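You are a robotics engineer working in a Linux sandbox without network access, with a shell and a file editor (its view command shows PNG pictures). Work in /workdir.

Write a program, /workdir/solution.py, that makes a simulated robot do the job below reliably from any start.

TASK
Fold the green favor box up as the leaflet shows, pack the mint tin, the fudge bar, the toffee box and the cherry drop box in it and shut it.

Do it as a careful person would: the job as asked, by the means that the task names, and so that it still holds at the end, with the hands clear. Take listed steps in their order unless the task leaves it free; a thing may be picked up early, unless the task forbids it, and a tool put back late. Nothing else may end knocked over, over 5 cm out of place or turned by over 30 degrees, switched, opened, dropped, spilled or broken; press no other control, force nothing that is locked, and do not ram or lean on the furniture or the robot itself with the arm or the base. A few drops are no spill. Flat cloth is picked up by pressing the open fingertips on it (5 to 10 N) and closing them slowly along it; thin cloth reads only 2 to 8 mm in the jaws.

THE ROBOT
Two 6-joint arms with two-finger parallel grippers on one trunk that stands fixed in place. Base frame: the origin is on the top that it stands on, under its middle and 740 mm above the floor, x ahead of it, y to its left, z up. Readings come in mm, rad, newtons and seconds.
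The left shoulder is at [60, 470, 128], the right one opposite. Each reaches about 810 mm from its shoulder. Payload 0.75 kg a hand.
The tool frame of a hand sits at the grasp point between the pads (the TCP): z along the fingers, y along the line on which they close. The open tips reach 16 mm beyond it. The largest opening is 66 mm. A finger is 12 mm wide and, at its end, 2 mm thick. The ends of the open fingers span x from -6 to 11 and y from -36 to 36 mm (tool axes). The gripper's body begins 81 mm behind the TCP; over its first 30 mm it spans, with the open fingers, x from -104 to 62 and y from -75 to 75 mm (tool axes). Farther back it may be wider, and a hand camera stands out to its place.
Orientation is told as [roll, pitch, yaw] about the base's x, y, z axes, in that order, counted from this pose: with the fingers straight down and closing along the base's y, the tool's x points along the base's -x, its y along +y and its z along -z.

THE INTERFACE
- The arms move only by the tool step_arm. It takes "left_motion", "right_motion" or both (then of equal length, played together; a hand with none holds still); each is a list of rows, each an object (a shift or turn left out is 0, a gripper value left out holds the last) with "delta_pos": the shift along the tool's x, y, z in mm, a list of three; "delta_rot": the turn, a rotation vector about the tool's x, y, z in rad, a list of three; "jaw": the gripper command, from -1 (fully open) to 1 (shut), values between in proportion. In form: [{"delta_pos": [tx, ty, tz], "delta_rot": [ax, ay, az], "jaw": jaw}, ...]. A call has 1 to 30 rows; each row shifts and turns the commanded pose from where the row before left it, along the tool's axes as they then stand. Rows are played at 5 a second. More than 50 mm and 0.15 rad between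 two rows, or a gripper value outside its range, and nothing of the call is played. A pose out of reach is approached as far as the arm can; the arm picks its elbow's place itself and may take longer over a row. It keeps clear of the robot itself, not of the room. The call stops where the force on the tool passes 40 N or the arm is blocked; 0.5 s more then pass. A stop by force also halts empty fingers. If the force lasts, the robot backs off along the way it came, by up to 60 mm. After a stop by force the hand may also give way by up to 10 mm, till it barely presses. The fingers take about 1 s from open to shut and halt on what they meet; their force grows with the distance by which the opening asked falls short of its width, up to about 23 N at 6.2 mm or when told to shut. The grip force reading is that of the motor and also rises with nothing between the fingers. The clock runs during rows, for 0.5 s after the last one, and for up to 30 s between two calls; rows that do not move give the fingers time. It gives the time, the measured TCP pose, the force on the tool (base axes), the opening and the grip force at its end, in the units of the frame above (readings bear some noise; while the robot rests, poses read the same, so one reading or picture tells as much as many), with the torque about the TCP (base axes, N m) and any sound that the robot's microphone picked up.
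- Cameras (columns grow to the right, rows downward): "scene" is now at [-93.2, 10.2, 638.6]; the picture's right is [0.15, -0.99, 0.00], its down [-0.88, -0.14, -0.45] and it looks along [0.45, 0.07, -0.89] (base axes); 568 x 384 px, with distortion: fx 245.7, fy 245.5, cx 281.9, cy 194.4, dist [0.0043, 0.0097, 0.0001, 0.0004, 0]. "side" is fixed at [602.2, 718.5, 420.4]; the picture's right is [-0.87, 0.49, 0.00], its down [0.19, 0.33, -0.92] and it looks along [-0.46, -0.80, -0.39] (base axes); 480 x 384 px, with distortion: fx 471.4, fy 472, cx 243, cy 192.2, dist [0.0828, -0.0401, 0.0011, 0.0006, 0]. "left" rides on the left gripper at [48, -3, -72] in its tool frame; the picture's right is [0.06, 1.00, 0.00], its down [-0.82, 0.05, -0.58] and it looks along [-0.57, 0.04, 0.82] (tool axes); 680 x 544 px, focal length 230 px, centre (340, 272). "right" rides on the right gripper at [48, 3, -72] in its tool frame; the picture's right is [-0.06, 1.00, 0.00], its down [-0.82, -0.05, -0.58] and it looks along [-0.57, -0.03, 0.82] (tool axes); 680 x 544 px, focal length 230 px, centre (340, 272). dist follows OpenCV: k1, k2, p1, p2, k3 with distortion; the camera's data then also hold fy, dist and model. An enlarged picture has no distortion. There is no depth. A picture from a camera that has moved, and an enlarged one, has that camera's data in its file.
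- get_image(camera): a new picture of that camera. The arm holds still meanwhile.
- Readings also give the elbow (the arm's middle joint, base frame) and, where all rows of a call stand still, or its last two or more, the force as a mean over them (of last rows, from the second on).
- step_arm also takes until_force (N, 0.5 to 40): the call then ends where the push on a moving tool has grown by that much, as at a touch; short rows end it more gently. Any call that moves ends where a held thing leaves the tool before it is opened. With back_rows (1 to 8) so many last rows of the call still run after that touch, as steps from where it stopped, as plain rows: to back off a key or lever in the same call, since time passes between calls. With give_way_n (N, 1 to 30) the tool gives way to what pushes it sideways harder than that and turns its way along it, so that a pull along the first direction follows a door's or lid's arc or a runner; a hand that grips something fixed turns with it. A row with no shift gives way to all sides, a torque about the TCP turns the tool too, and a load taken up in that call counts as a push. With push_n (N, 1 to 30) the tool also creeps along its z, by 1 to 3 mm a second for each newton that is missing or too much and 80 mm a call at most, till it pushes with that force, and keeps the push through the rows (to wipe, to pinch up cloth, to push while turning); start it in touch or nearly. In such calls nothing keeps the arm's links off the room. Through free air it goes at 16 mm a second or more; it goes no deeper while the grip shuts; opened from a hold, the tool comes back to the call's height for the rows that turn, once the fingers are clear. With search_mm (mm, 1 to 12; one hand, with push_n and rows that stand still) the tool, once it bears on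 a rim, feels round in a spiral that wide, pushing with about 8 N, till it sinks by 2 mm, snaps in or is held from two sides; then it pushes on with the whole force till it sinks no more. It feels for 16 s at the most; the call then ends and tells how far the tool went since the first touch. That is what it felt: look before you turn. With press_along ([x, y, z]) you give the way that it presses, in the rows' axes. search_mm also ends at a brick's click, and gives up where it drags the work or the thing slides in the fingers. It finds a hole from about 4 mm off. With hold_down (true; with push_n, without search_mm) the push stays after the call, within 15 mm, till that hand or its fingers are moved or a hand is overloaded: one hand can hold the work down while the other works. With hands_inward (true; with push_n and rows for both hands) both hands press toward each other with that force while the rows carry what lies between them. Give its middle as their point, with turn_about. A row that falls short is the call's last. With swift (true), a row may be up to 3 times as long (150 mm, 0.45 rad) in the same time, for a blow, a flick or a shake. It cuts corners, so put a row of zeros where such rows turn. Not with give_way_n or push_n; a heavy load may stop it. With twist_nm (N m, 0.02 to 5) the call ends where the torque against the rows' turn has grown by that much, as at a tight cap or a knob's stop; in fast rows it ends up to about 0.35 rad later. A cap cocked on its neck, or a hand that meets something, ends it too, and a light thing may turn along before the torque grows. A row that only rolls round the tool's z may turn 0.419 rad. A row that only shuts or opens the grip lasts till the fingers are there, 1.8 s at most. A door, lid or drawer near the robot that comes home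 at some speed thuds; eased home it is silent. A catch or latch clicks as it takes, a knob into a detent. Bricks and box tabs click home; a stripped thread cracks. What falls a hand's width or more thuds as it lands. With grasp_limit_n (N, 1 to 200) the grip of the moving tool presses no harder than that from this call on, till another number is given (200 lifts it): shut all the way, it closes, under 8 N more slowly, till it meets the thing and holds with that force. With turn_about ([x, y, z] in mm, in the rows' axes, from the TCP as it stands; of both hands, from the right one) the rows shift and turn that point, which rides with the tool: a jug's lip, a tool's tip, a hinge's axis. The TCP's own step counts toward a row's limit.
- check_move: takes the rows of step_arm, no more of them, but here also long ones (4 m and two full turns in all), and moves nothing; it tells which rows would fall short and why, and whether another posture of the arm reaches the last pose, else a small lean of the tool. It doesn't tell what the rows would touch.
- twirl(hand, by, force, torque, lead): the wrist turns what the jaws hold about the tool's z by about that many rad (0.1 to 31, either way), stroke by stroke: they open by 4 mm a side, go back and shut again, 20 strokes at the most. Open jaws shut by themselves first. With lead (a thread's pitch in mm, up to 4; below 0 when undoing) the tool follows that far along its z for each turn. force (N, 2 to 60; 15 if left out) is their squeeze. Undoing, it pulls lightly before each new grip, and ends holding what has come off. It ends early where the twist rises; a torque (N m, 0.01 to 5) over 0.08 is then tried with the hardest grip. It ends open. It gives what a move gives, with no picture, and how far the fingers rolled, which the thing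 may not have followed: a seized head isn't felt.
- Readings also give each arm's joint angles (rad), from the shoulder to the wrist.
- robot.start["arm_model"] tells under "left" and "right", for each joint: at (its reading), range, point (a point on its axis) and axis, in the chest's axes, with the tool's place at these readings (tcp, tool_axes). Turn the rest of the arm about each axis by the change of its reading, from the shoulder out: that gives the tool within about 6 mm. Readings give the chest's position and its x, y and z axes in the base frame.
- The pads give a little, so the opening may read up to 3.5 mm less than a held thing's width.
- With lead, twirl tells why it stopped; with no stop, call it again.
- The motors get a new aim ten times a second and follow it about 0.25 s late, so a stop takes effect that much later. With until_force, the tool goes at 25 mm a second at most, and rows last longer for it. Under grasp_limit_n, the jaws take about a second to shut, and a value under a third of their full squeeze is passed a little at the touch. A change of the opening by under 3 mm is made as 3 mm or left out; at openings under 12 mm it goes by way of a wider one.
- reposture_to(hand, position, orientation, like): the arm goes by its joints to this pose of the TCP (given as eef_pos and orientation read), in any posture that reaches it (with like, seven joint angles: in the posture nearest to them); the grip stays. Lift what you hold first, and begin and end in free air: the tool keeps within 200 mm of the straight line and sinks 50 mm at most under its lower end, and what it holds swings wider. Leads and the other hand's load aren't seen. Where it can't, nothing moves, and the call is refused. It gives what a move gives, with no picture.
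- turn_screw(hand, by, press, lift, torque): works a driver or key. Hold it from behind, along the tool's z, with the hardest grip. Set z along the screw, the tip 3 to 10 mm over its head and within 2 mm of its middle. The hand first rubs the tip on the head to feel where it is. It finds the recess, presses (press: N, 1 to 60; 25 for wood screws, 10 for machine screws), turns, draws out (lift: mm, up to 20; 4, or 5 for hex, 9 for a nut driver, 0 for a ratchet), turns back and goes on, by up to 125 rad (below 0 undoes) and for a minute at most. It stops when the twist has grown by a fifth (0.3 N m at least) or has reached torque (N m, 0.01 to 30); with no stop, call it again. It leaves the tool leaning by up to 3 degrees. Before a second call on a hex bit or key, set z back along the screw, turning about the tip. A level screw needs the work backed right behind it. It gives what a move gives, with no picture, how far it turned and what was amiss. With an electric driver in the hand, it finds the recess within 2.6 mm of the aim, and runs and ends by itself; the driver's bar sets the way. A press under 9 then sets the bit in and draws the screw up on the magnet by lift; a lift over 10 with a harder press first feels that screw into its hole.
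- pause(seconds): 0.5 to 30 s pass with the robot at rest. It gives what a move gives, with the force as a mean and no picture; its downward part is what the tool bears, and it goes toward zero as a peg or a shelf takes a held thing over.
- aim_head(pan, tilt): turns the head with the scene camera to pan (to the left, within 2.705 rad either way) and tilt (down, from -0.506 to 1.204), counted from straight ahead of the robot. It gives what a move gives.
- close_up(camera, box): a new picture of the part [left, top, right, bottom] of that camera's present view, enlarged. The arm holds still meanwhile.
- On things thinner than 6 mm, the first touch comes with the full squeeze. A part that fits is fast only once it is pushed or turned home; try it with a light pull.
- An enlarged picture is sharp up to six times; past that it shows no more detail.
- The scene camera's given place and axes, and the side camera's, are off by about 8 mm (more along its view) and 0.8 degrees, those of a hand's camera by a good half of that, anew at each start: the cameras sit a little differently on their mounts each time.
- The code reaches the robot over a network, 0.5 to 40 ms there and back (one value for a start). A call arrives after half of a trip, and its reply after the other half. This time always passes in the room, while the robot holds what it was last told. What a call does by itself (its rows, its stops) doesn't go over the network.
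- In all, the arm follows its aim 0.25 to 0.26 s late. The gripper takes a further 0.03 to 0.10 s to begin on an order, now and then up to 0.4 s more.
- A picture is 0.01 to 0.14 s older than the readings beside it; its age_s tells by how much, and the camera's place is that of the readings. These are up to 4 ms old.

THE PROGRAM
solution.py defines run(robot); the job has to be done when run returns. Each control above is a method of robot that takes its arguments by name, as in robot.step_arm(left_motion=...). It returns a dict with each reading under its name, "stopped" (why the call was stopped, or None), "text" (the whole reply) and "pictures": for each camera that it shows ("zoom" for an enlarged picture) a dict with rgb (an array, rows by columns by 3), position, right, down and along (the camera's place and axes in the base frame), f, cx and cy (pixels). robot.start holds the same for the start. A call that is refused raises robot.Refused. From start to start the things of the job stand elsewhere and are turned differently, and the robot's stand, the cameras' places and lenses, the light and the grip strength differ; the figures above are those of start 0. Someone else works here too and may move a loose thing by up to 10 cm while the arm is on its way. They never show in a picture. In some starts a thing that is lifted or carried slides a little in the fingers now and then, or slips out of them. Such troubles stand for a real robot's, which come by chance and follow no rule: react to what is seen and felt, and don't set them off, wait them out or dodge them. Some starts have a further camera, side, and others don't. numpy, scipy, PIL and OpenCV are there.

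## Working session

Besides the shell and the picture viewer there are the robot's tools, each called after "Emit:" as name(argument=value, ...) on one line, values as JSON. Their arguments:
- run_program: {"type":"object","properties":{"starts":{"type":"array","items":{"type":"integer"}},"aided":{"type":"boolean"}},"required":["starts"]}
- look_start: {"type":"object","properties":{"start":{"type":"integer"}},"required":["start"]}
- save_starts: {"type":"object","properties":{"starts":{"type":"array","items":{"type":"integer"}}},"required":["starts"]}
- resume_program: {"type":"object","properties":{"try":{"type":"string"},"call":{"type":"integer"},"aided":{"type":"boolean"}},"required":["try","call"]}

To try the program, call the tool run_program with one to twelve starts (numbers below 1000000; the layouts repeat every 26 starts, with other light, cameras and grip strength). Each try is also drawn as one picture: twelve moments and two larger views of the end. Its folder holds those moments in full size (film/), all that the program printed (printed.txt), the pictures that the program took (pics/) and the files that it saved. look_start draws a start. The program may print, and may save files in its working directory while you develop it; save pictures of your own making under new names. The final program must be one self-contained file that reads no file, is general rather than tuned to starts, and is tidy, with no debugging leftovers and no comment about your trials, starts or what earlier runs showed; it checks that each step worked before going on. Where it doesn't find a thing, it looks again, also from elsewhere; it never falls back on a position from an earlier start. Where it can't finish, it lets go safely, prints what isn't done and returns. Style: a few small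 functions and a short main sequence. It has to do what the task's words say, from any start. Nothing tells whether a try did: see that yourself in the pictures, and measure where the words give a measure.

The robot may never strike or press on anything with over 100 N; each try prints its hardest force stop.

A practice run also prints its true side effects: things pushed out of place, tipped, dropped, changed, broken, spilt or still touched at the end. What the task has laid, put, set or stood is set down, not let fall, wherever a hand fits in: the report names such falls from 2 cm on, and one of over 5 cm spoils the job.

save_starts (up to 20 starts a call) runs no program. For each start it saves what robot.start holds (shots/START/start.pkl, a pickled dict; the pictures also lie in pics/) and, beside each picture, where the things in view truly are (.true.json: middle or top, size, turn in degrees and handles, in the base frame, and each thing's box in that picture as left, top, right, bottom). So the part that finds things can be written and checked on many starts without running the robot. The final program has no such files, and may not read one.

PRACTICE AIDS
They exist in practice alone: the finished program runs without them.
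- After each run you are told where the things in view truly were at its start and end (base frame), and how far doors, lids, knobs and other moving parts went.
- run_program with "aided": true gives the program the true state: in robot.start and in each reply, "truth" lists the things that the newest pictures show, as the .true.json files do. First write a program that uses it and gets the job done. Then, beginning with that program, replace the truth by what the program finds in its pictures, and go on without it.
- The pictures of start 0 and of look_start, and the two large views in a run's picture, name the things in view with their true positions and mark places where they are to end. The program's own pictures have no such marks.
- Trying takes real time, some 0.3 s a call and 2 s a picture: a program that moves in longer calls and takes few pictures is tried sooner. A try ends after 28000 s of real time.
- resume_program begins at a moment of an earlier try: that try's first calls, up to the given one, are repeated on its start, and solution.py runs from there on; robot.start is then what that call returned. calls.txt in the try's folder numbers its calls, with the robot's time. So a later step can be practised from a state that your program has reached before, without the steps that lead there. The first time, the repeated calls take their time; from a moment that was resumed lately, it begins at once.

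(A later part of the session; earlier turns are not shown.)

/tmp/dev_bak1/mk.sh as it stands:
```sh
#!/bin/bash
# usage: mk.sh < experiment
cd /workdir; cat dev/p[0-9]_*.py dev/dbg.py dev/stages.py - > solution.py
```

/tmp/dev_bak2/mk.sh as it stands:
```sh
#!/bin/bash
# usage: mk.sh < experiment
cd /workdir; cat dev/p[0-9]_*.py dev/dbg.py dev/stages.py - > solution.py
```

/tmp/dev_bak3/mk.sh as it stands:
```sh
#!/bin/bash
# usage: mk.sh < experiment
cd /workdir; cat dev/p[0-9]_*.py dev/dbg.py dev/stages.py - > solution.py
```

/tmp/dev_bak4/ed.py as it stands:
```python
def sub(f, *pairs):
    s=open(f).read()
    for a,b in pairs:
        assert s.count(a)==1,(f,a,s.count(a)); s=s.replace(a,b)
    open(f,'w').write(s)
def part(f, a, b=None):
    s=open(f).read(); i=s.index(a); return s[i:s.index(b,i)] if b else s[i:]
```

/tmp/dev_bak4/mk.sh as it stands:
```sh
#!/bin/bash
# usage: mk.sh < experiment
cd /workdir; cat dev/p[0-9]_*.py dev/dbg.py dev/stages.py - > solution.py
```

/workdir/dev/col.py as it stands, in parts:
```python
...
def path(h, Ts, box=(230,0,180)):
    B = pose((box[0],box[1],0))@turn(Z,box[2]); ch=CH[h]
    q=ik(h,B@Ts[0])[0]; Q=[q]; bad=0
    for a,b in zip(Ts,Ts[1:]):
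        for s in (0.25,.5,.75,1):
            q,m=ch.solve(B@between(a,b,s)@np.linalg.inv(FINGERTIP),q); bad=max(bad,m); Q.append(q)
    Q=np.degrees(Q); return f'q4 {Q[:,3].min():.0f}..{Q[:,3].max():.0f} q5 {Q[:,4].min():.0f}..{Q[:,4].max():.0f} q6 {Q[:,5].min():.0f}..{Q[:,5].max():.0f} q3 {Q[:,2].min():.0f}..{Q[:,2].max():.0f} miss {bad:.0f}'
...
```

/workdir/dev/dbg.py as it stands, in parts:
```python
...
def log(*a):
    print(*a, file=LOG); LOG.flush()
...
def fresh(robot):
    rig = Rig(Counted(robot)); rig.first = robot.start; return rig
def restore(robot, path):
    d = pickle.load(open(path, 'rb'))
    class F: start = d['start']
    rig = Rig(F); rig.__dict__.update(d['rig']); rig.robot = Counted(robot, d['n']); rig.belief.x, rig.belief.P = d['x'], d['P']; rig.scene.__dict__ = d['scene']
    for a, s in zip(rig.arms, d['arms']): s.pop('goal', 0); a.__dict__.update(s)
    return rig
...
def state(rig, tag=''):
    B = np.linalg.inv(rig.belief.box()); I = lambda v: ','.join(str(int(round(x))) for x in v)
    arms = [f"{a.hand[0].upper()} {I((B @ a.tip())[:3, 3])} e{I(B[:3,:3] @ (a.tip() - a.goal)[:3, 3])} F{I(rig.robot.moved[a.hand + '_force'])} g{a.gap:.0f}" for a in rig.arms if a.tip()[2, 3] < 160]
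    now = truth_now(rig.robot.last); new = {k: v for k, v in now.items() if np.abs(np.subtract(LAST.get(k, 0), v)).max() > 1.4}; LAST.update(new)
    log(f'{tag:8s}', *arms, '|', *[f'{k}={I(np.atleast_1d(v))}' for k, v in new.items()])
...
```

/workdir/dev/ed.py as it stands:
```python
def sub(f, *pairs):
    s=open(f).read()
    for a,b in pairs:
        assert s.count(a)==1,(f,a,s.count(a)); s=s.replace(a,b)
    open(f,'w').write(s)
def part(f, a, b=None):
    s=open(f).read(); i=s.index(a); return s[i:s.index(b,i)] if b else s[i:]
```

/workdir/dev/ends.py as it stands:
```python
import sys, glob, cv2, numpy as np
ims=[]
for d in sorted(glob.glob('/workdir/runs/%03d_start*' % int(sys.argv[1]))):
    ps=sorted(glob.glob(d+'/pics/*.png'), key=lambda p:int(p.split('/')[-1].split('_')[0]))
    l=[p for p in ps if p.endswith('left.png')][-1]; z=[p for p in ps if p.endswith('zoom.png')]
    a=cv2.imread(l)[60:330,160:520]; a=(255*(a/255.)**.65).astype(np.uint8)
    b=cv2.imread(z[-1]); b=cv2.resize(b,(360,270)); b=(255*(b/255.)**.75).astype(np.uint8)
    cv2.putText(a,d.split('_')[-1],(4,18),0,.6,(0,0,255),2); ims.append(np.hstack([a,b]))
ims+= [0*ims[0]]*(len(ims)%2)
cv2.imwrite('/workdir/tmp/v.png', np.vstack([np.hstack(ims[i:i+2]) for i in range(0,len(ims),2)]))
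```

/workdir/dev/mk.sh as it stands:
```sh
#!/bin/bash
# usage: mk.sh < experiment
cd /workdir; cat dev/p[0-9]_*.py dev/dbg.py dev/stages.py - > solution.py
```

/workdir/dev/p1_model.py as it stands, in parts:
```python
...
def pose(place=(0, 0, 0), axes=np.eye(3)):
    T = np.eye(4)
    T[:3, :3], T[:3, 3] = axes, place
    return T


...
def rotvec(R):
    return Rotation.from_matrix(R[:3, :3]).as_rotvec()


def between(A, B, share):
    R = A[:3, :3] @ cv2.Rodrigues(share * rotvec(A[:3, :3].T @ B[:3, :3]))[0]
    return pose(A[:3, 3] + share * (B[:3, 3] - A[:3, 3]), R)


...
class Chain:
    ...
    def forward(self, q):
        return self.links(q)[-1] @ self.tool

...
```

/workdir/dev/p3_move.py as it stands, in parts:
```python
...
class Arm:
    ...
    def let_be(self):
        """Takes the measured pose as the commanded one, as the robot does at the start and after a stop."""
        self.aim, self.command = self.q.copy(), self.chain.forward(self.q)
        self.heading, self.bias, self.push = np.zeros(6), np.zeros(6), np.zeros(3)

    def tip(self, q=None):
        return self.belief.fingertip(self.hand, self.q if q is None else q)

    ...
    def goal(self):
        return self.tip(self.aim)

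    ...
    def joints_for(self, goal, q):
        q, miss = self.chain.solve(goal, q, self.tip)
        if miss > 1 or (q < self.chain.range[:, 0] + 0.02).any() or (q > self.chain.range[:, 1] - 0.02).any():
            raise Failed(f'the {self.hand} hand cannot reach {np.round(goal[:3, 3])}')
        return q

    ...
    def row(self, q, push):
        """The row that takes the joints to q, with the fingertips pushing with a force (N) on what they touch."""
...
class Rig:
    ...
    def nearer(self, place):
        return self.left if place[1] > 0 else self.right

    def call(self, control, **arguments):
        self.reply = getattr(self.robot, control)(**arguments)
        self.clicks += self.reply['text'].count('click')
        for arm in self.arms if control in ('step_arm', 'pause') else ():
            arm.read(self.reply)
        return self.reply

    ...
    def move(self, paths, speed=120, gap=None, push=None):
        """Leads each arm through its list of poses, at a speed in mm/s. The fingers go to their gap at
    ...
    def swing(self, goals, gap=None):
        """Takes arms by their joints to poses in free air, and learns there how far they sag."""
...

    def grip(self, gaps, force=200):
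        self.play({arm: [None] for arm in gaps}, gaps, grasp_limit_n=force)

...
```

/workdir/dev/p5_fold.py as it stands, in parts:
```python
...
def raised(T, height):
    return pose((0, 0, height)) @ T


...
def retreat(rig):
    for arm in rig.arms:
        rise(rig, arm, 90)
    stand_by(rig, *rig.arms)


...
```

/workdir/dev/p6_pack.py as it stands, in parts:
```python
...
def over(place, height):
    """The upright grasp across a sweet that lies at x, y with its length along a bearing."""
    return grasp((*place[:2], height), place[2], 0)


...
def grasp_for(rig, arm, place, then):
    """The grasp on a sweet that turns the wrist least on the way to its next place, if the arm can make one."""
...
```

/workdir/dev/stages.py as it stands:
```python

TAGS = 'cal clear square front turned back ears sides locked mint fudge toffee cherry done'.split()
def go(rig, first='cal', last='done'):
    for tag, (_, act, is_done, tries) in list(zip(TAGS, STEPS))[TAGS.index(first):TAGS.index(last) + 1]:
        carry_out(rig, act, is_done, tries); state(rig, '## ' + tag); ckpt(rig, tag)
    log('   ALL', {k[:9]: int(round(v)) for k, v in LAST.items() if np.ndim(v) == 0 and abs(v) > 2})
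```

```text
truly, parts that move: green favor box right front ear turns from 90 (shut) to 0 (open) degrees: -0 at the start, -39.6 to 151 on the way, 89.5 at the end; green favor box front wall turns from 90 (shut) to 0 (open) degrees: 0 at the start, 0 to 149.6 on the way, 89 at the end; green favor box right outer wall turns from 90 (shut) to 0 (open) degrees: -0 at the start, -0 to 90.5 on the way, 89.5 at the end; green favor box right wall top turns from 90 (shut) to 0 (open) degrees: 0 at the start, 0 to 98.7 on the way, 87 at the end; green favor box right inner wall turns from 90 (shut) to 0 (open) degrees: 0 at the start, 0 to 109.7 on the way, 92.2 at the end; green favor box left front ear turns from 90 (shut) to 0 (open) degrees: -0 at the start, -39.6 to 152.8 on the way, 89.5 at the end; green favor box left wall top turns from 90 (shut) to 0 (open) degrees: 0 at the start, 0 to 99.2 on the way, 87.7 at the end; green favor box left inner wall turns from 90 (shut) to 0 (open) degrees: 0 at the start, 0 to 108.6 on the way, 91.5 at the end
Trouble: the fudge bar had to be drawn clear of the arm first
Trouble: the toffee box had to be drawn clear of the arm first
The box is folded, packed and shut.

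start 43: the program ran to its end; ended at 791 s after 501 calls; force stops 0; side effects: none; picture: runs/067_start43/film.png
truly, at the start (base frame, mm): green favor box middle [273.0, -3.0, 2.0], turned 61.0 degrees; mint tin middle [213.0, -304.0, 9.0], turned -89.0 degrees; green favor box inside top [270.0, -1.0, 3.0], turned 61.0 degrees; fudge bar middle [79.0, -283.0, 9.0], turned -53.0 degrees; toffee box middle [243.0, 235.0, 9.0], turned -169.0 degrees; cherry drop box middle [35.0, 307.0, 9.0], turned -125.0 degrees; green favor box right inner wall middle [361.0, 153.0, 2.0], turned to 0.0 degrees (shut 90.0, open 0.0); green favor box right wall top middle [346.0, 127.0, 2.0], turned to 0.0 degrees (shut 90.0, open 0.0); green favor box right outer wall middle [332.0, 101.0, 2.0], turned to -0.0 degrees (shut 90.0, open 0.0); green favor box left front ear middle [286.0, -141.0, 2.0], turned to -0.0 degrees (shut 90.0, open 0.0); green favor box right front ear middle [398.0, 57.0, 2.0], turned to -0.0 degrees (shut 90.0, open 0.0); green favor box right back ear middle [260.0, 134.0, 2.0], turned to 0.0 degrees (shut 90.0, open 0.0); green favor box front wall middle [343.0, -42.0, 2.0], turned to 0.0 degrees (shut 90.0, open 0.0); green favor box left outer wall middle [214.0, -108.0, 2.0], turned to -0.0 degrees (shut 90.0, open 0.0); green favor box left wall top middle [200.0, -134.0, 2.0], turned to 0.0 degrees (shut 90.0, open 0.0); green favor box left inner wall middle [185.0, -159.0, 2.0], turned to 0.0 degrees (shut 90.0, open 0.0)
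truly, at the end (base frame, mm): green favor box middle [243.0, -3.0, 2.0], turned -92.0 degrees; mint tin middle [274.0, -47.0, 12.0], turned -92.0 degrees; green favor box inside top [247.0, -3.0, 3.0], turned -92.0 degrees; fudge bar middle [279.0, 34.0, 12.0], turned -92.0 degrees; toffee box middle [235.0, 39.0, 12.0], turned -91.0 degrees; cherry drop box middle [230.0, -40.0, 12.0], turned -92.0 degrees; green favor box right wall top middle [240.0, -93.0, 55.0], turned to 89.9 degrees (shut 90.0, open 0.0); green favor box left wall top middle [246.0, 88.0, 55.0], turned to 88.6 degrees (shut 90.0, open 0.0); green favor box right back ear middle [270.0, -94.0, 26.0], turned to 89.5 degrees (shut 90.0, open 0.0); green favor box right outer wall middle [240.0, -96.0, 28.0], turned to 89.5 degrees (shut 90.0, open 0.0); green favor box left outer wall middle [247.0, 91.0, 28.0], turned to 89.5 degrees (shut 90.0, open 0.0); green favor box left back ear middle [276.0, 87.0, 26.0], turned to 89.5 degrees (shut 90.0, open 0.0); green favor box right inner wall middle [241.0, -89.0, 29.0], turned to 89.3 degrees (shut 90.0, open 0.0); green favor box right lid wing middle [241.0, -85.0, 33.0], turned to 88.8 degrees (shut 90.0, open 0.0); green favor box left inner wall middle [246.0, 84.0, 29.0], turned to 90.6 degrees (shut 90.0, open 0.0); green favor box left lid wing middle [246.0, 80.0, 33.0], turned to 88.8 degrees (shut 90.0, open 0.0)
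truly, parts that move: green favor box right inner wall turns from 90 (shut) to 0 (open) degrees: 0 at the start, 0 to 108.8 on the way, 89.3 at the end; green favor box right wall top turns from 90 (shut) to 0 (open) degrees: 0 at the start, 0 to 99.1 on the way, 89.9 at the end; green favor box right outer wall turns from 90 (shut) to 0 (open) degrees: -0 at the start, -0 to 90.5 on the way, 89.5 at the end; green favor box left front ear turns from 90 (shut) to 0 (open) degrees: -0 at the start, -27.9 to 152.9 on the way, 89.5 at the end; green favor box right front ear turns from 90 (shut) to 0 (open) degrees: -0 at the start, -27.9 to 152.5 on the way, 89.5 at the end; green favor box right back ear turns from 90 (shut) to 0 (open) degrees: 0 at the start, -71.3 to 153.6 on the way, 89.5 at the end; green favor box front wall turns from 90 (shut) to 0 (open) degrees: 0 at the start, 0 to 146.3 on the way, 89.1 at the end; green favor box left outer wall turns from 90 (shut) to 0 (open) degrees: -0 at the start, -0 to 90.5 on the way, 89.5 at the end
Trouble: the cherry drop box had to be drawn clear of the arm first
The box is folded, packed and shut.
```

```bash
cd /workdir; cat -n runs/067_start38/calls.txt | grep -v -E 'step_arm$|get_image$|close_up$|pause$|check_move$' | cut -c1-200 | head -20; python3 dev/ends.py 67; python3 -c "
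import cv2; a=cv2.imread('tmp/v.png'); cv2.imwrite('tmp/v.png', cv2.resize(a,None,fx=.7,fy=.7,interpolation=cv2.INTER_AREA))"
```

```text
     1	1 1.2 s aim_head
```

View /workdir/tmp/v.png

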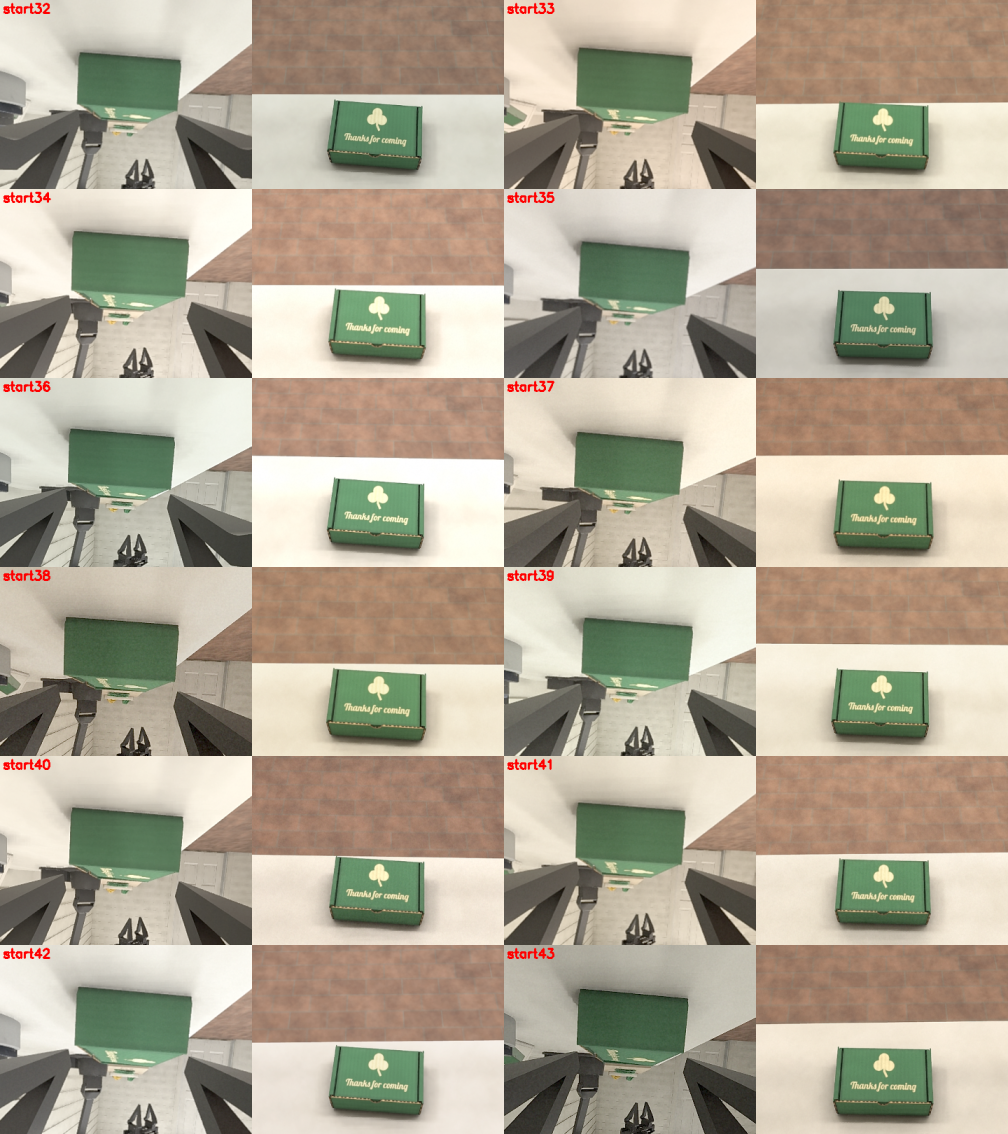

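View /workdir/runs/067_start38/film.png

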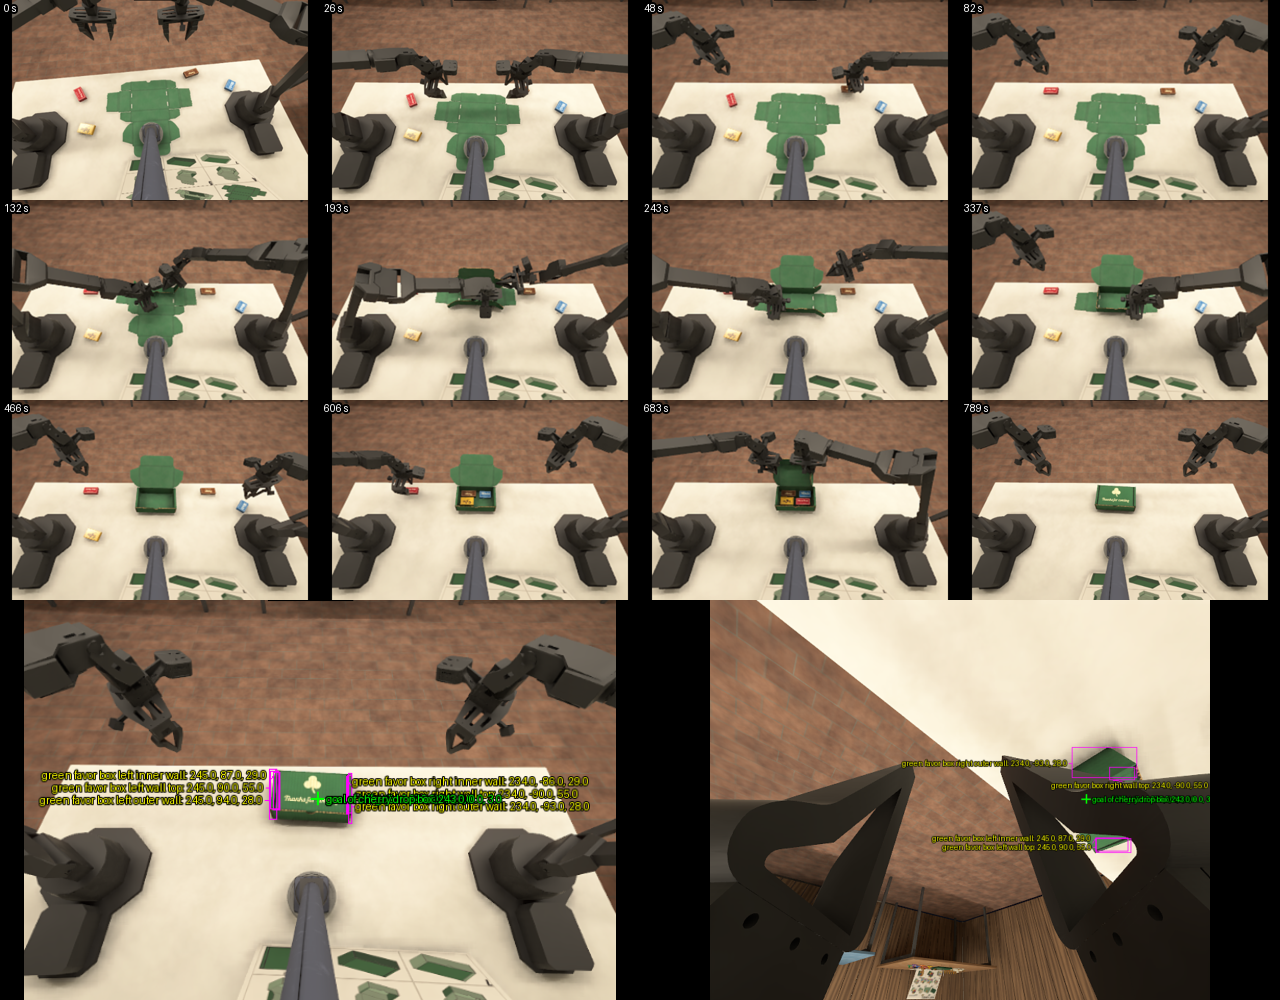

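```bash
cd /workdir; dev/mk.sh <<'E'
def experiment(robot): go(fresh(robot))
E
```

```text
(no output)
```

Emit:
run_program(starts=[38], aided=true)

```text
start 38: the program ran to its end; ended at 575 s after 429 calls; force stops 5, the hardest at 56 N; side effects: none; picture: runs/068_start38/film.png
truly, at the start (base frame, mm): green favor box middle [173.0, -8.0, 2.0], turned 87.0 degrees; mint tin middle [201.0, -425.0, 9.0], turned 142.0 degrees; green favor box inside top [169.0, -8.0, 3.0], turned 87.0 degrees; fudge bar middle [297.0, -240.0, 9.0], turned 105.0 degrees; toffee box middle [62.0, 280.0, 9.0], turned 73.0 degrees; cherry drop box middle [237.0, 323.0, 9.0], turned -154.0 degrees; green favor box left front ear middle [247.0, -125.0, 2.0], turned to -0.0 degrees (shut 90.0, open 0.0); green favor box right front ear middle [258.0, 101.0, 2.0], turned to -0.0 degrees (shut 90.0, open 0.0); green favor box front wall middle [253.0, -12.0, 2.0], turned to 0.0 degrees (shut 90.0, open 0.0); green favor box left outer wall middle [167.0, -128.0, 2.0], turned to -0.0 degrees (shut 90.0, open 0.0); green favor box left wall top middle [166.0, -158.0, 2.0], turned to 0.0 degrees (shut 90.0, open 0.0); green favor box left inner wall middle [165.0, -187.0, 2.0], turned to 0.0 degrees (shut 90.0, open 0.0); green favor box right inner wall middle [182.0, 171.0, 2.0], turned to 0.0 degrees (shut 90.0, open 0.0); green favor box right wall top middle [180.0, 141.0, 2.0], turned to 0.0 degrees (shut 90.0, open 0.0); green favor box right outer wall middle [179.0, 112.0, 2.0], turned to -0.0 degrees (shut 90.0, open 0.0); green favor box left back ear middle [89.0, -118.0, 2.0], turned to 0.0 degrees (shut 90.0, open 0.0)
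truly, at the end (base frame, mm): green favor box middle [232.0, -1.0, 2.0], turned -91.0 degrees; mint tin middle [276.0, -332.0, 9.0], turned 177.0 degrees; green favor box inside top [236.0, -1.0, 3.0], turned -91.0 degrees; fudge bar middle [294.0, -268.0, 9.0], turned 91.0 degrees; toffee box middle [62.0, 280.0, 9.0], turned 73.0 degrees; cherry drop box middle [292.0, 342.0, 9.0], turned -90.0 degrees; green favor box right lid wing middle [322.0, -104.0, 93.0], turned to -0.8 degrees (shut 90.0, open 0.0); green favor box left lid wing middle [325.0, 99.0, 93.0], turned to 0.3 degrees (shut 90.0, open 0.0); green favor box left wall top middle [233.0, 89.0, 55.0], turned to 90.9 degrees (shut 90.0, open 0.0); green favor box right wall top middle [231.0, -92.0, 55.0], turned to 90.5 degrees (shut 90.0, open 0.0); green favor box left back ear middle [264.0, 88.0, 27.0], turned to 89.5 degrees (shut 90.0, open 0.0); green favor box left outer wall middle [233.0, 92.0, 28.0], turned to 89.5 degrees (shut 90.0, open 0.0); green favor box right back ear middle [262.0, -92.0, 27.0], turned to 89.5 degrees (shut 90.0, open 0.0); green favor box right outer wall middle [231.0, -95.0, 28.0], turned to 89.5 degrees (shut 90.0, open 0.0); green favor box left inner wall middle [233.0, 85.0, 28.0], turned to 88.3 degrees (shut 90.0, open 0.0); green favor box right inner wall middle [231.0, -88.0, 28.0], turned to 88.7 degrees (shut 90.0, open 0.0)
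truly, parts that move: green favor box left front ear turns from 90 (shut) to 0 (open) degrees: -0 at the start, -38.1 to 155.7 on the way, 89.5 at the end; green favor box right front ear turns from 90 (shut) to 0 (open) degrees: -0 at the start, -38.1 to 152.7 on the way, 89.5 at the end; green favor box front wall turns from 90 (shut) to 0 (open) degrees: 0 at the start, 0 to 149.2 on the way, 87.7 at the end; green favor box left outer wall turns from 90 (shut) to 0 (open) degrees: -0 at the start, -0 to 90.5 on the way, 89.5 at the end; green favor box left wall top turns from 90 (shut) to 0 (open) degrees: 0 at the start, 0 to 99.1 on the way, 90.9 at the end; green favor box left inner wall turns from 90 (shut) to 0 (open) degrees: 0 at the start, 0 to 108.9 on the way, 88.3 at the end; green favor box right inner wall turns from 90 (shut) to 0 (open) degrees: 0 at the start, 0 to 108 on the way, 88.7 at the end; green favor box right wall top turns from 90 (shut) to 0 (open) degrees: 0 at the start, 0 to 99.4 on the way, 90.5 at the end
Trouble: the mint tin had to be drawn clear of the arm first
Trouble: a move was stopped: stopped in row 13 (right hand): the held thing left the tool; the commanded pose is now the measured one
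Trouble: a move was stopped: stopped in row 4 (right hand): the force on the tool passed its limit at 56 N (the readings are from after the stop); the commanded pose is now the measured one
Trouble: a move was stopped: stopped in row 4 (right hand): the force on the tool passed its limit at 50 N (the readings are from after the stop); the commanded pose is now the measured one
Trouble: a move was stopped: stopped in row 4 (right hand): the force on the tool passed its limit at 44 N (the readings are from after the stop); the commanded pose is now the measured one
Trouble: a move was stopped: stopped in row 1 (right hand): the force on the tool passed its limit at 46 N (the readings are from after the stop); the commanded pose is now the measured one
Trouble: a move was stopped: stopped in row 4 (right hand): the force on the tool passed its limit at 47 N (the readings are from after the stop); the commanded pose is now the measured one
```

```bash
cd /workdir; grep -E -B4 -A3 'TROUBLE a move' runs/068_start38/log.txt | cut -c1-200; grep -E '^cal|^scene' runs/068_start38/log.txt | tail -3
```

```text
  hover mint  0.98 [ 257.  -397.2  142. ] err [3.  2.8 0. ]
  hover mint  0.98 [ 257.2 -397.1  141.8] err [ 3.2  2.9 -0.2]
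gripped  R -28,397,6 e0,0,0 F0,0,0 g39 |
STOP stopped in row 13 (right hand): the held thing left the tool; the commanded pose is now the measured one
TROUBLE a move was stopped: stopped in row 13 (right hand): the held thing left the tool; the commanded pose is now the measured one
trouble  R -46,289,41 e0,0,0 F-2,-1,-1 g0 | mint =278,-327,17,173
look [97.7] 0.66 [ 234.4    1.  -180.8] {'lid': -37}
  in box mint tin 0
--
  survey mint  0.94 [ 284.8 -324.5  173.4] err [6.8 2.5 0.4]
  hover mint  0.95 [ 281.7 -324.3  172.5] err [ 3.7  2.7 -0.5]
  hover mint  0.94 [ 282.4 -324.1  172.4] err [ 4.4  2.9 -0.6]
STOP stopped in row 4 (right hand): the force on the tool passed its limit at 56 N (the readings are from after the stop); the commanded pose is now the measured one
TROUBLE a move was stopped: stopped in row 4 (right hand): the force on the tool passed its limit at 56 N (the readings are from after the stop); the commanded pose is now the measured one
trouble  L 8,-290,148 e0,0,0 F0,0,1 g66 R -52,324,17 e0,0,0 F2,0,5 g66 | fudge=294,-271,8,91
look [97.6] 0.64 [ 234.3    0.9 -180.7] {'lid': -37}
  in box mint tin 0
--
  survey mint  0.94 [ 283.6 -325.6   -3.7] err [6.6 2.4 0.3]
  hover mint  0.96 [ 280.8 -325.7   -4.6] err [ 3.8  2.3 -0.6]
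  hover mint  0.95 [ 281.2 -325.4   -5.1] err [ 4.2  2.6 -1.1]
STOP stopped in row 4 (right hand): the force on the tool passed its limit at 50 N (the readings are from after the stop); the commanded pose is now the measured one
TROUBLE a move was stopped: stopped in row 4 (right hand): the force on the tool passed its limit at 50 N (the readings are from after the stop); the commanded pose is now the measured one
trouble  L 8,-289,148 e0,0,0 F0,0,1 g66 R -51,325,18 e0,0,0 F0,-1,6 g66 | mint =277,-328,17,176 fudge=292,-271,8,91
look [97.7] 0.67 [ 234.1    0.9 -180.7] {'lid': -37}
  in box mint tin 0
--
  survey mint  0.95 [ 283.5 -326.2   -3.7] err [6.5 2.8 0.3]
  hover mint  0.96 [ 280.6 -325.5   -4.1] err [ 3.6  3.5 -0.1]
  hover mint  0.95 [ 281.4 -325.8   -4.6] err [ 4.4  3.2 -0.6]
STOP stopped in row 4 (right hand): the force on the tool passed its limit at 44 N (the readings are from after the stop); the commanded pose is now the measured one
TROUBLE a move was stopped: stopped in row 4 (right hand): the force on the tool passed its limit at 44 N (the readings are from after the stop); the commanded pose is now the measured one
trouble  L 10,-290,150 e0,0,0 F0,0,0 g66 R -52,325,17 e0,0,0 F0,-1,5 g66 |
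look [97.6] 0.64 [ 233.9    1.  -180.7] {'lid': -37}
  in box mint tin 0
--
  survey mint  0.95 [ 282.6 -326.6   -2.3] err [ 6.6  2.4 -0.3]
  hover mint  0.96 [ 280.  -326.2   -3. ] err [ 4.   2.8 -1. ]
  hover mint  0.95 [ 280.5 -326.3   -3.7] err [ 4.5  2.7 -1.7]
STOP stopped in row 1 (right hand): the force on the tool passed its limit at 46 N (the readings are from after the stop); the commanded pose is now the measured one
TROUBLE a move was stopped: stopped in row 1 (right hand): the force on the tool passed its limit at 46 N (the readings are from after the stop); the commanded pose is now the measured one
trouble  L 8,-289,147 e0,0,0 F1,0,0 g66 R -52,326,17 e0,0,0 F0,-1,7 g66 | mint =276,-332,9,177 fudge=295,-268,8,91
look [97.6] 0.7 [ 233.8    1.  -180.8] {'lid': -37}
  in box mint tin 0
--
  survey mint  0.88 [ 278.5 -329.7   -9.5] err [ 2.5  2.3 -6.5]
  hover mint  0.98 [ 279.4 -329.2   -2.6] err [3.4 2.8 0.4]
  hover mint  0.97 [ 279.2 -329.3   -2.7] err [3.2 2.7 0.3]
STOP stopped in row 4 (right hand): the force on the tool passed its limit at 47 N (the readings are from after the stop); the commanded pose is now the measured one
TROUBLE a move was stopped: stopped in row 4 (right hand): the force on the tool passed its limit at 47 N (the readings are from after the stop); the commanded pose is now the measured one
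trouble  R -52,330,17 e0,0,0 F-1,-1,6 g66 |
look [97.7] 0.65 [ 233.7    1.1 -180.8] {'lid': -37}
  in box mint tin 0
cal 5 left 0.89 0.75 [ 0.4 -0.3 -0.1]
cal 5 right 0.86 0.71 [ 0.3  0.5 -0.3]
scene [175.5  -6.4  -0.    0.    0.   -2.8] edge 352.0 [-644.  652.]
```

```bash
cd /workdir; python3 - <<'E'
for r in ('067_start38','068_start38'):
    L=[l.split() for l in open(f'runs/{r}/calls.txt')]
    s=''; 
    for l in L[:380]:
        c={'step_arm':'.','get_image':'i','close_up':'Z','pause':'p','check_move':'c','aim_head':'h'}[l[3]]
        s+=c if c!='Z' else f'Z{l[0]} '
    print(r,s)
E
grep CKPT runs/068_start38/log.txt | tr '\n' ';'
dev/mk.sh <<'E'
def experiment(robot):
    rig = restore(robot, '/workdir/runs/062_start22/ck_locked.pkl'); rig.packed = {}
    for name, force in (('mint tin', 12), ('fudge bar', 16), ('toffee box', 12), ('cherry drop box', 8)):
        place = rig.sweets[name]; arm = rig.nearer(place)
        place = grasp_for(rig, arm, place, place)
        rig.swing({arm: over(place, 80)}, gap={arm: 16})
        rig.move({arm: [over(place, 42)]}); state(rig, 'above')
        for z in (22, 6):
            rows = [arm.row(arm.joints_for(over(place, h), arm.aim), np.zeros(3)) for h in np.linspace(arm.goal[2, 3], z, 5)[1:]]
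            r = rig.call('step_arm', **{arm.hand + '_motion': rows}, until_force=force); state(rig, f'to {z}'); log(r['stopped'], '|', r['text'][:0])
            if r['stopped']: arm.let_be(); break
        rig.move({arm: [over(place, 60)]}); state(rig, 'up'); retreat(rig)
E
```

```text
067_start38 hi.iii.ii.ii.ii.ii.iiZ22 i.Z25 Z26 c..i.i...........i...........c..i.i...........i.......Z81 Z82 ....Z87 .Z89 .Z91 .....Z97 ....Z102 ...p....Z111 ........Z120 ..........p.p.p.p.p.p.p.p......Z152 ....Z157 ...p.....p............Z180 ...p.....p......Z197 Z198 ............................................................Z259 ..........p...Z274 Z275 c..i........Z288 Z289 Z290 Z291 c..i.........Z305 Z306 Z307 Z308 c..i.i...........i..............Z341 Z342 Z343 Z344 c..i.i................Z367 Z368 Z369 Z370 c..i.i....
068_start38 hi.iii.ii.ii.ii.ii.iiZ22 i.Z25 Z26 c..i.i........i........c..i.i.......i............Z76 Z77 ....Z82 .Z84 .Z86 .....Z92 ....Z97 ...p....Z106 ........Z115 ..........p.p.p.p.p.p.p.p......Z147 ........Z156 ...p.....p...........Z178 ...p.....p......Z195 Z196 ...........................................................Z256 ....p...Z265 Z266 c..i.........Z280 Z281 Z282 Z283 c..i.i.............Z303 Z304 Z305 Z306 .iic..i.i............Z328 Z329 Z330 Z331 .iic..i.i.............Z354 Z355 Z356 Z357 .iic..i.i.............Z380 
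CKPT cal call 24 t 28.8;CKPT clear call 77 t 80.5;CKPT square call 92 t 98.2;CKPT front call 106 t 139.8;CKPT turned call 115 t 162.8;CKPT back call 147 t 225.7;CKPT ears call 196 t 323.8;CKPT sides call 256 t 422.5;CKPT locked call 264 t 443.6;
```

Emit:
resume_program(try="062_start22", call=260)

```text
start 22: the program ran to its end; ended at 545 s after 32 calls; force stops 0; side effects: none; picture: runs/069_start22/film.png
truly, at the start (base frame, mm): green favor box middle [155.0, 23.0, 2.0], turned 79.0 degrees; mint tin middle [296.0, -265.0, 9.0], turned 15.0 degrees; green favor box inside top [151.0, 23.0, 3.0], turned 79.0 degrees; fudge bar middle [122.0, -277.0, 9.0], turned 32.0 degrees; toffee box middle [193.0, 320.0, 9.0], turned 40.0 degrees; cherry drop box middle [71.0, 288.0, 9.0], turned 70.0 degrees; green favor box left front ear middle [211.0, -104.0, 2.0], turned to -0.0 degrees (shut 90.0, open 0.0); green favor box front wall middle [234.0, 7.0, 2.0], turned to 0.0 degrees (shut 90.0, open 0.0); green favor box right front ear middle [255.0, 119.0, 2.0], turned to -0.0 degrees (shut 90.0, open 0.0); green favor box left outer wall middle [132.0, -95.0, 2.0], turned to -0.0 degrees (shut 90.0, open 0.0); green favor box right inner wall middle [190.0, 199.0, 2.0], turned to 0.0 degrees (shut 90.0, open 0.0); green favor box left wall top middle [127.0, -124.0, 2.0], turned to 0.0 degrees (shut 90.0, open 0.0); green favor box right wall top middle [184.0, 170.0, 2.0], turned to 0.0 degrees (shut 90.0, open 0.0); green favor box left inner wall middle [121.0, -153.0, 2.0], turned to 0.0 degrees (shut 90.0, open 0.0); green favor box right outer wall middle [178.0, 140.0, 2.0], turned to -0.0 degrees (shut 90.0, open 0.0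); green favor box right back ear middle [99.0, 149.0, 2.0], turned to 0.0 degrees (shut 90.0, open 0.0)
truly, at the end (base frame, mm): green favor box middle [236.0, 2.0, 2.0], turned -90.0 degrees; mint tin middle [296.0, -265.0, 9.0], turned 14.0 degrees; green favor box inside top [240.0, 2.0, 3.0], turned -90.0 degrees; fudge bar middle [122.0, -277.0, 9.0], turned 32.0 degrees; toffee box middle [294.0, 344.0, 9.0], turned 90.0 degrees; cherry drop box middle [71.0, 290.0, 9.0], turned 70.0 degrees; green favor box left lid wing middle [328.0, 102.0, 93.0], turned to 0.1 degrees (shut 90.0, open 0.0); green favor box right lid wing middle [327.0, -100.0, 92.0], turned to -1.1 degrees (shut 90.0, open 0.0); green favor box left wall top middle [236.0, 92.0, 55.0], turned to 88.3 degrees (shut 90.0, open 0.0); green favor box right wall top middle [235.0, -88.0, 55.0], turned to 89.2 degrees (shut 90.0, open 0.0); green favor box left outer wall middle [236.0, 95.0, 28.0], turned to 89.5 degrees (shut 90.0, open 0.0); green favor box right outer wall middle [235.0, -92.0, 28.0], turned to 89.5 degrees (shut 90.0, open 0.0); green favor box left inner wall middle [236.0, 88.0, 29.0], turned to 90.9 degrees (shut 90.0, open 0.0); green favor box right inner wall middle [235.0, -85.0, 29.0], turned to 90.0 degrees (shut 90.0, open 0.0); green favor box left front ear middle [206.0, 92.0, 27.0], turned to 89.5 degrees (shut 90.0, open 0.0); green favor box tuck flap middle [380.0, 1.0, 146.0], turned to -0.0 degrees (shut 90.0, open 0.0)
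truly, parts that move: green favor box left front ear turns from 90 (shut) to 0 (open) degrees: -0 at the start, -0 to 89.5 on the way, 89.5 at the end; green favor box front wall turns from 90 (shut) to 0 (open) degrees: 0 at the start, 0 to 89.5 on the way, 89.5 at the end; green favor box right front ear turns from 90 (shut) to 0 (open) degrees: -0 at the start, -0 to -0 on the way, -0 at the end; green favor box left outer wall turns from 90 (shut) to 0 (open) degrees: -0 at the start, -0 to 89.5 on the way, 89.5 at the end; green favor box right inner wall turns from 90 (shut) to 0 (open) degrees: 0 at the start, 0 to 90 on the way, 90 at the end; green favor box left wall top turns from 90 (shut) to 0 (open) degrees: 0 at the start, 0 to 88.3 on the way, 88.3 at the end; green favor box right wall top turns from 90 (shut) to 0 (open) degrees: 0 at the start, 0 to 89.2 on the way, 89.2 at the end; green favor box left inner wall turns from 90 (shut) to 0 (open) degrees: 0 at the start, 0 to 90.9 on the way, 90.9 at the end
```

```bash
cd /workdir; grep -v CLOSE runs/069_start22/log.txt | cut -c1-260
```

```text
above    R -63,266,41 e1,0,-1 F1,1,2 g16 |
to 22    R -63,266,21 e2,0,-1 F2,1,3 g16 |
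None | 
to 6     R -64,265,18 e1,-1,12 F-1,-1,1 g16 |
stopped in row 3 (right hand): the force on the tool changed by as much as was asked; the commanded pose now lies on the row's line, as far along as the tool got | 
up       R -65,266,60 e-1,0,0 F-1,1,-4 g16 |
above    R 111,283,41 e-1,3,-1 F1,1,3 g16 |
to 22    R 111,283,21 e-1,2,-1 F-1,0,3 g16 |
None | 
to 6     R 111,283,18 e-1,2,12 F0,-1,5 g16 |
stopped in row 3 (right hand): the force on the tool changed by as much as was asked; the commanded pose now lies on the row's line, as far along as the tool got | 
up       R 112,280,59 e0,0,-1 F0,-2,-4 g16 |
above    L -57,-341,40 e0,1,-2 F0,-1,4 g16 |
to 22    L -57,-341,20 e0,1,-2 F1,1,4 g16 |
None | 
to 6     L -56,-341,19 e0,0,13 F0,0,2 g16 |
stopped in row 3 (left hand): the force on the tool changed by as much as was asked; the commanded pose now lies on the row's line, as far along as the tool got | 
up       L -55,-343,60 e1,-1,0 F0,1,-5 g16 |
above    L 169,-287,44 e0,-4,2 F0,1,4 g16 |
to 22    L 169,-288,23 e1,-4,1 F0,0,4 g16 |
None | 
to 6     L 169,-287,18 e1,-3,12 F0,0,2 g16 |
stopped in row 4 (left hand): the force on the tool changed by as much as was asked; the commanded pose now lies on the row's line, as far along as the tool got | 
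up       L 169,-286,60 e0,-3,0 F-1,0,-4 g16 |
```

```bash
cd /workdir; python3 - <<'E'
import sys; sys.path.insert(0,'dev')
from ed import *
sub('dev/p3_move.py',
("""    def grip(self, gaps, force=200):""",'''    def feel(self, arm, goal):
        """Lowers a hand toward a goal, and gives whether it stopped at a touch on the way."""
        start = arm.command
        row = arm.row(arm.joints_for(goal, arm.aim), np.zeros(3))
        if not self.call('step_arm', **{arm.hand + '_motion': [row]}, until_force=12)['stopped']:
            return False
        sunk, due = (start[2, 3] - T[2, 3] for T in (arm.chain.forward(arm.q), arm.command))
        arm.command = between(start, arm.command, sunk / due)
        arm.aim = arm.joints_for(pose((*goal[:2, 3], arm.tip()[2, 3]), goal[:3, :3]), arm.aim)
        return True

    def grip(self, gaps, force=200):'''))
E
dev/mk.sh <<'E'
def experiment(robot):
    rig = restore(robot, '/workdir/runs/062_start22/ck_locked.pkl'); rig.packed = {}
    def err(arm, tag):
        d = np.linalg.inv(arm.goal) @ arm.tip(); log(tag, (arm.tip() - arm.goal)[:3, 3], np.degrees(rotvec(d)), 'z', round(arm.tip()[2, 3], 1), rig.reply[arm.hand + '_force'])
    for name, mode in (('mint tin', 0), ('fudge bar', 1), ('toffee box', 1), ('cherry drop box', 0)):
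        place = rig.sweets[name]; arm = rig.nearer(place)
        place = grasp_for(rig, arm, place, place)
        rig.swing({arm: over(place, 80)}, gap={arm: 16})
        rig.move({arm: [over(place, 42)]}); err(arm, name)
        log(rig.feel(arm, over(place, 8))); err(arm, 'felt')
        to = pose((-30, 30 * -arm.side, 0)) @ arm.goal
        if mode:
            rows = [arm.row(arm.joints_for(between(g, to, s), arm.aim), np.zeros(3)) for g in [arm.goal] for s in np.linspace(0, 1, 7)]
            r = rig.call('step_arm', **{arm.hand + '_motion': rows}, push_n=4); log([l for l in r['text'].split('\n') if ':' not in l[:22] or 'push' in l][:3])
        else:
            rig.move({arm: [raised(arm.goal, -1.5)]}, push={arm: -3 * Z}); err(arm, 'pressed')
            rig.move({arm: [raised(to, -1.5)]}, speed=45, push={arm: -3 * Z})
        err(arm, 'slid')
        rig.move({arm: [raised(arm.goal, 50), over(place, 80), over(place, 42)]}); err(arm, 'again'); retreat(rig)
E
```

```text
(no output)
```

Emit:
resume_program(try="062_start22", call=260)

```text
start 22: the program ran to its end; ended at 554 s after 34 calls; force stops 0; side effects: none; picture: runs/070_start22/film.png
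truly, at the start (base frame, mm): green favor box middle [155.0, 23.0, 2.0], turned 79.0 degrees; mint tin middle [296.0, -265.0, 9.0], turned 15.0 degrees; green favor box inside top [151.0, 23.0, 3.0], turned 79.0 degrees; fudge bar middle [122.0, -277.0, 9.0], turned 32.0 degrees; toffee box middle [193.0, 320.0, 9.0], turned 40.0 degrees; cherry drop box middle [71.0, 288.0, 9.0], turned 70.0 degrees; green favor box left front ear middle [211.0, -104.0, 2.0], turned to -0.0 degrees (shut 90.0, open 0.0); green favor box front wall middle [234.0, 7.0, 2.0], turned to 0.0 degrees (shut 90.0, open 0.0); green favor box right front ear middle [255.0, 119.0, 2.0], turned to -0.0 degrees (shut 90.0, open 0.0); green favor box left outer wall middle [132.0, -95.0, 2.0], turned to -0.0 degrees (shut 90.0, open 0.0); green favor box right inner wall middle [190.0, 199.0, 2.0], turned to 0.0 degrees (shut 90.0, open 0.0); green favor box left wall top middle [127.0, -124.0, 2.0], turned to 0.0 degrees (shut 90.0, open 0.0); green favor box right wall top middle [184.0, 170.0, 2.0], turned to 0.0 degrees (shut 90.0, open 0.0); green favor box left inner wall middle [121.0, -153.0, 2.0], turned to 0.0 degrees (shut 90.0, open 0.0); green favor box right outer wall middle [178.0, 140.0, 2.0], turned to -0.0 degrees (shut 90.0, open 0.0); green favor box right back ear middle [99.0, 149.0, 2.0], turned to 0.0 degrees (shut 90.0, open 0.0)
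truly, at the end (base frame, mm): green favor box middle [236.0, 2.0, 2.0], turned -90.0 degrees; mint tin middle [271.0, -234.0, 9.0], turned 14.0 degrees; green favor box inside top [240.0, 2.0, 3.0], turned -90.0 degrees; fudge bar middle [96.0, -242.0, 9.0], turned 31.0 degrees; toffee box middle [271.0, 311.0, 9.0], turned 90.0 degrees; cherry drop box middle [60.0, 274.0, 9.0], turned 71.0 degrees; green favor box left lid wing middle [328.0, 102.0, 93.0], turned to 0.1 degrees (shut 90.0, open 0.0); green favor box right lid wing middle [327.0, -100.0, 92.0], turned to -1.1 degrees (shut 90.0, open 0.0); green favor box left wall top middle [236.0, 92.0, 55.0], turned to 88.3 degrees (shut 90.0, open 0.0); green favor box right wall top middle [235.0, -88.0, 55.0], turned to 89.2 degrees (shut 90.0, open 0.0); green favor box left outer wall middle [236.0, 95.0, 28.0], turned to 89.5 degrees (shut 90.0, open 0.0); green favor box right outer wall middle [235.0, -92.0, 28.0], turned to 89.5 degrees (shut 90.0, open 0.0); green favor box left inner wall middle [236.0, 88.0, 29.0], turned to 90.9 degrees (shut 90.0, open 0.0); green favor box right inner wall middle [235.0, -85.0, 29.0], turned to 90.0 degrees (shut 90.0, open 0.0); green favor box left front ear middle [206.0, 92.0, 27.0], turned to 89.5 degrees (shut 90.0, open 0.0); green favor box tuck flap middle [380.0, 1.0, 146.0], turned to -0.0 degrees (shut 90.0, open 0.0)
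truly, parts that move: green favor box left front ear turns from 90 (shut) to 0 (open) degrees: -0 at the start, -0 to 89.5 on the way, 89.5 at the end; green favor box front wall turns from 90 (shut) to 0 (open) degrees: 0 at the start, 0 to 89.5 on the way, 89.5 at the end; green favor box right front ear turns from 90 (shut) to 0 (open) degrees: -0 at the start, -0 to -0 on the way, -0 at the end; green favor box left outer wall turns from 90 (shut) to 0 (open) degrees: -0 at the start, -0 to 89.5 on the way, 89.5 at the end; green favor box right inner wall turns from 90 (shut) to 0 (open) degrees: 0 at the start, 0 to 90 on the way, 90 at the end; green favor box left wall top turns from 90 (shut) to 0 (open) degrees: 0 at the start, 0 to 88.3 on the way, 88.3 at the end; green favor box right wall top turns from 90 (shut) to 0 (open) degrees: 0 at the start, 0 to 89.2 on the way, 89.2 at the end; green favor box left inner wall turns from 90 (shut) to 0 (open) degrees: 0 at the start, 0 to 90.9 on the way, 90.9 at the end
```

```bash
cd /workdir; grep -v CLOSE runs/070_start22/log.txt | cut -c1-330
```

```text
mint tin [-1.2  0.1 -0.4] [ 0.  -0.5 -0.3] z 41.6 [0.9, 1.5, 2.3]
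True
felt [-0.   0.5  0. ] [ 0.2 -0.  -0.3] z 18.4 [-0.2, -0.3, 2.7]
pressed [0.8 1.3 1.1] [ 0.4  0.4 -0.3] z 17.9 [-1.1, -0.3, 20.9]
slid [6.3 1.9 1.2] [0.4 1.  0.4] z 18.1 [-0.7, -6.2, 7.1]
again [ 1.7  1.4 -1.4] [0.6 0.1 0.3] z 40.6 [0.7, 0.6, 2.5]
fudge bar [ 2.1  0.7 -1.4] [-0.5  0.8  0. ] z 40.6 [0.6, 0.2, 3.1]
True
felt [2.9 1.2 0. ] [-0.4  1.3  0. ] z 18.2 [0.1, -2.3, 7.5]
["right joints allow a turn about the tool's z of: [5.236, -0.698]"]
slid [7.5 6.9 0. ] [0.3 2.3 0.4] z 18.3 [2.0, -8.4, 9.0]
again [ 3.2  3.2 -2.8] [-0.1  1.7  0.5] z 39.2 [-0.4, 1.2, 3.1]
toffee box [-0.1 -0.6 -1.7] [ 1.3  0.  -0.5] z 40.3 [1.8, 0.2, 2.8]
True
felt [-0.  -1.5 -0. ] [ 1.1 -0.1 -0.1] z 18.5 [-1.0, 0.4, 4.9]
["left joints allow a turn about the tool's z of: [1.92, -4.014]"]
slid [ 8.3 -2.9 -0.3] [-0.8 -0.7 -0.3] z 18.1 [7.5, -0.5, 8.5]
again [ 2.3 -2.7 -5.9] [ 0.4 -0.3 -0.3] z 36.1 [0.5, -0.9, 3.0]
cherry drop box [ 2.9 -1.5 -2.8] [-0.6  0.7  0. ] z 39.1 [0.4, -0.8, 3.9]
True
felt [ 3.  -1.8  0. ] [-0.7  0.4  0.1] z 18.1 [-1.4, 2.1, 8.5]
pressed [ 3.  -2.   1.5] [-0.7  0.4  0.1] z 18.1 [-0.7, 2.3, 13.4]
slid [ 4.9 -3.7  1.4] [-1.   0.4 -0.5] z 18.0 [1.7, 5.8, 2.4]
again [ 3.2 -4.8  2.7] [-1.  -0.2 -0.1] z 44.7 [-0.8, -0.6, 3.1]
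```

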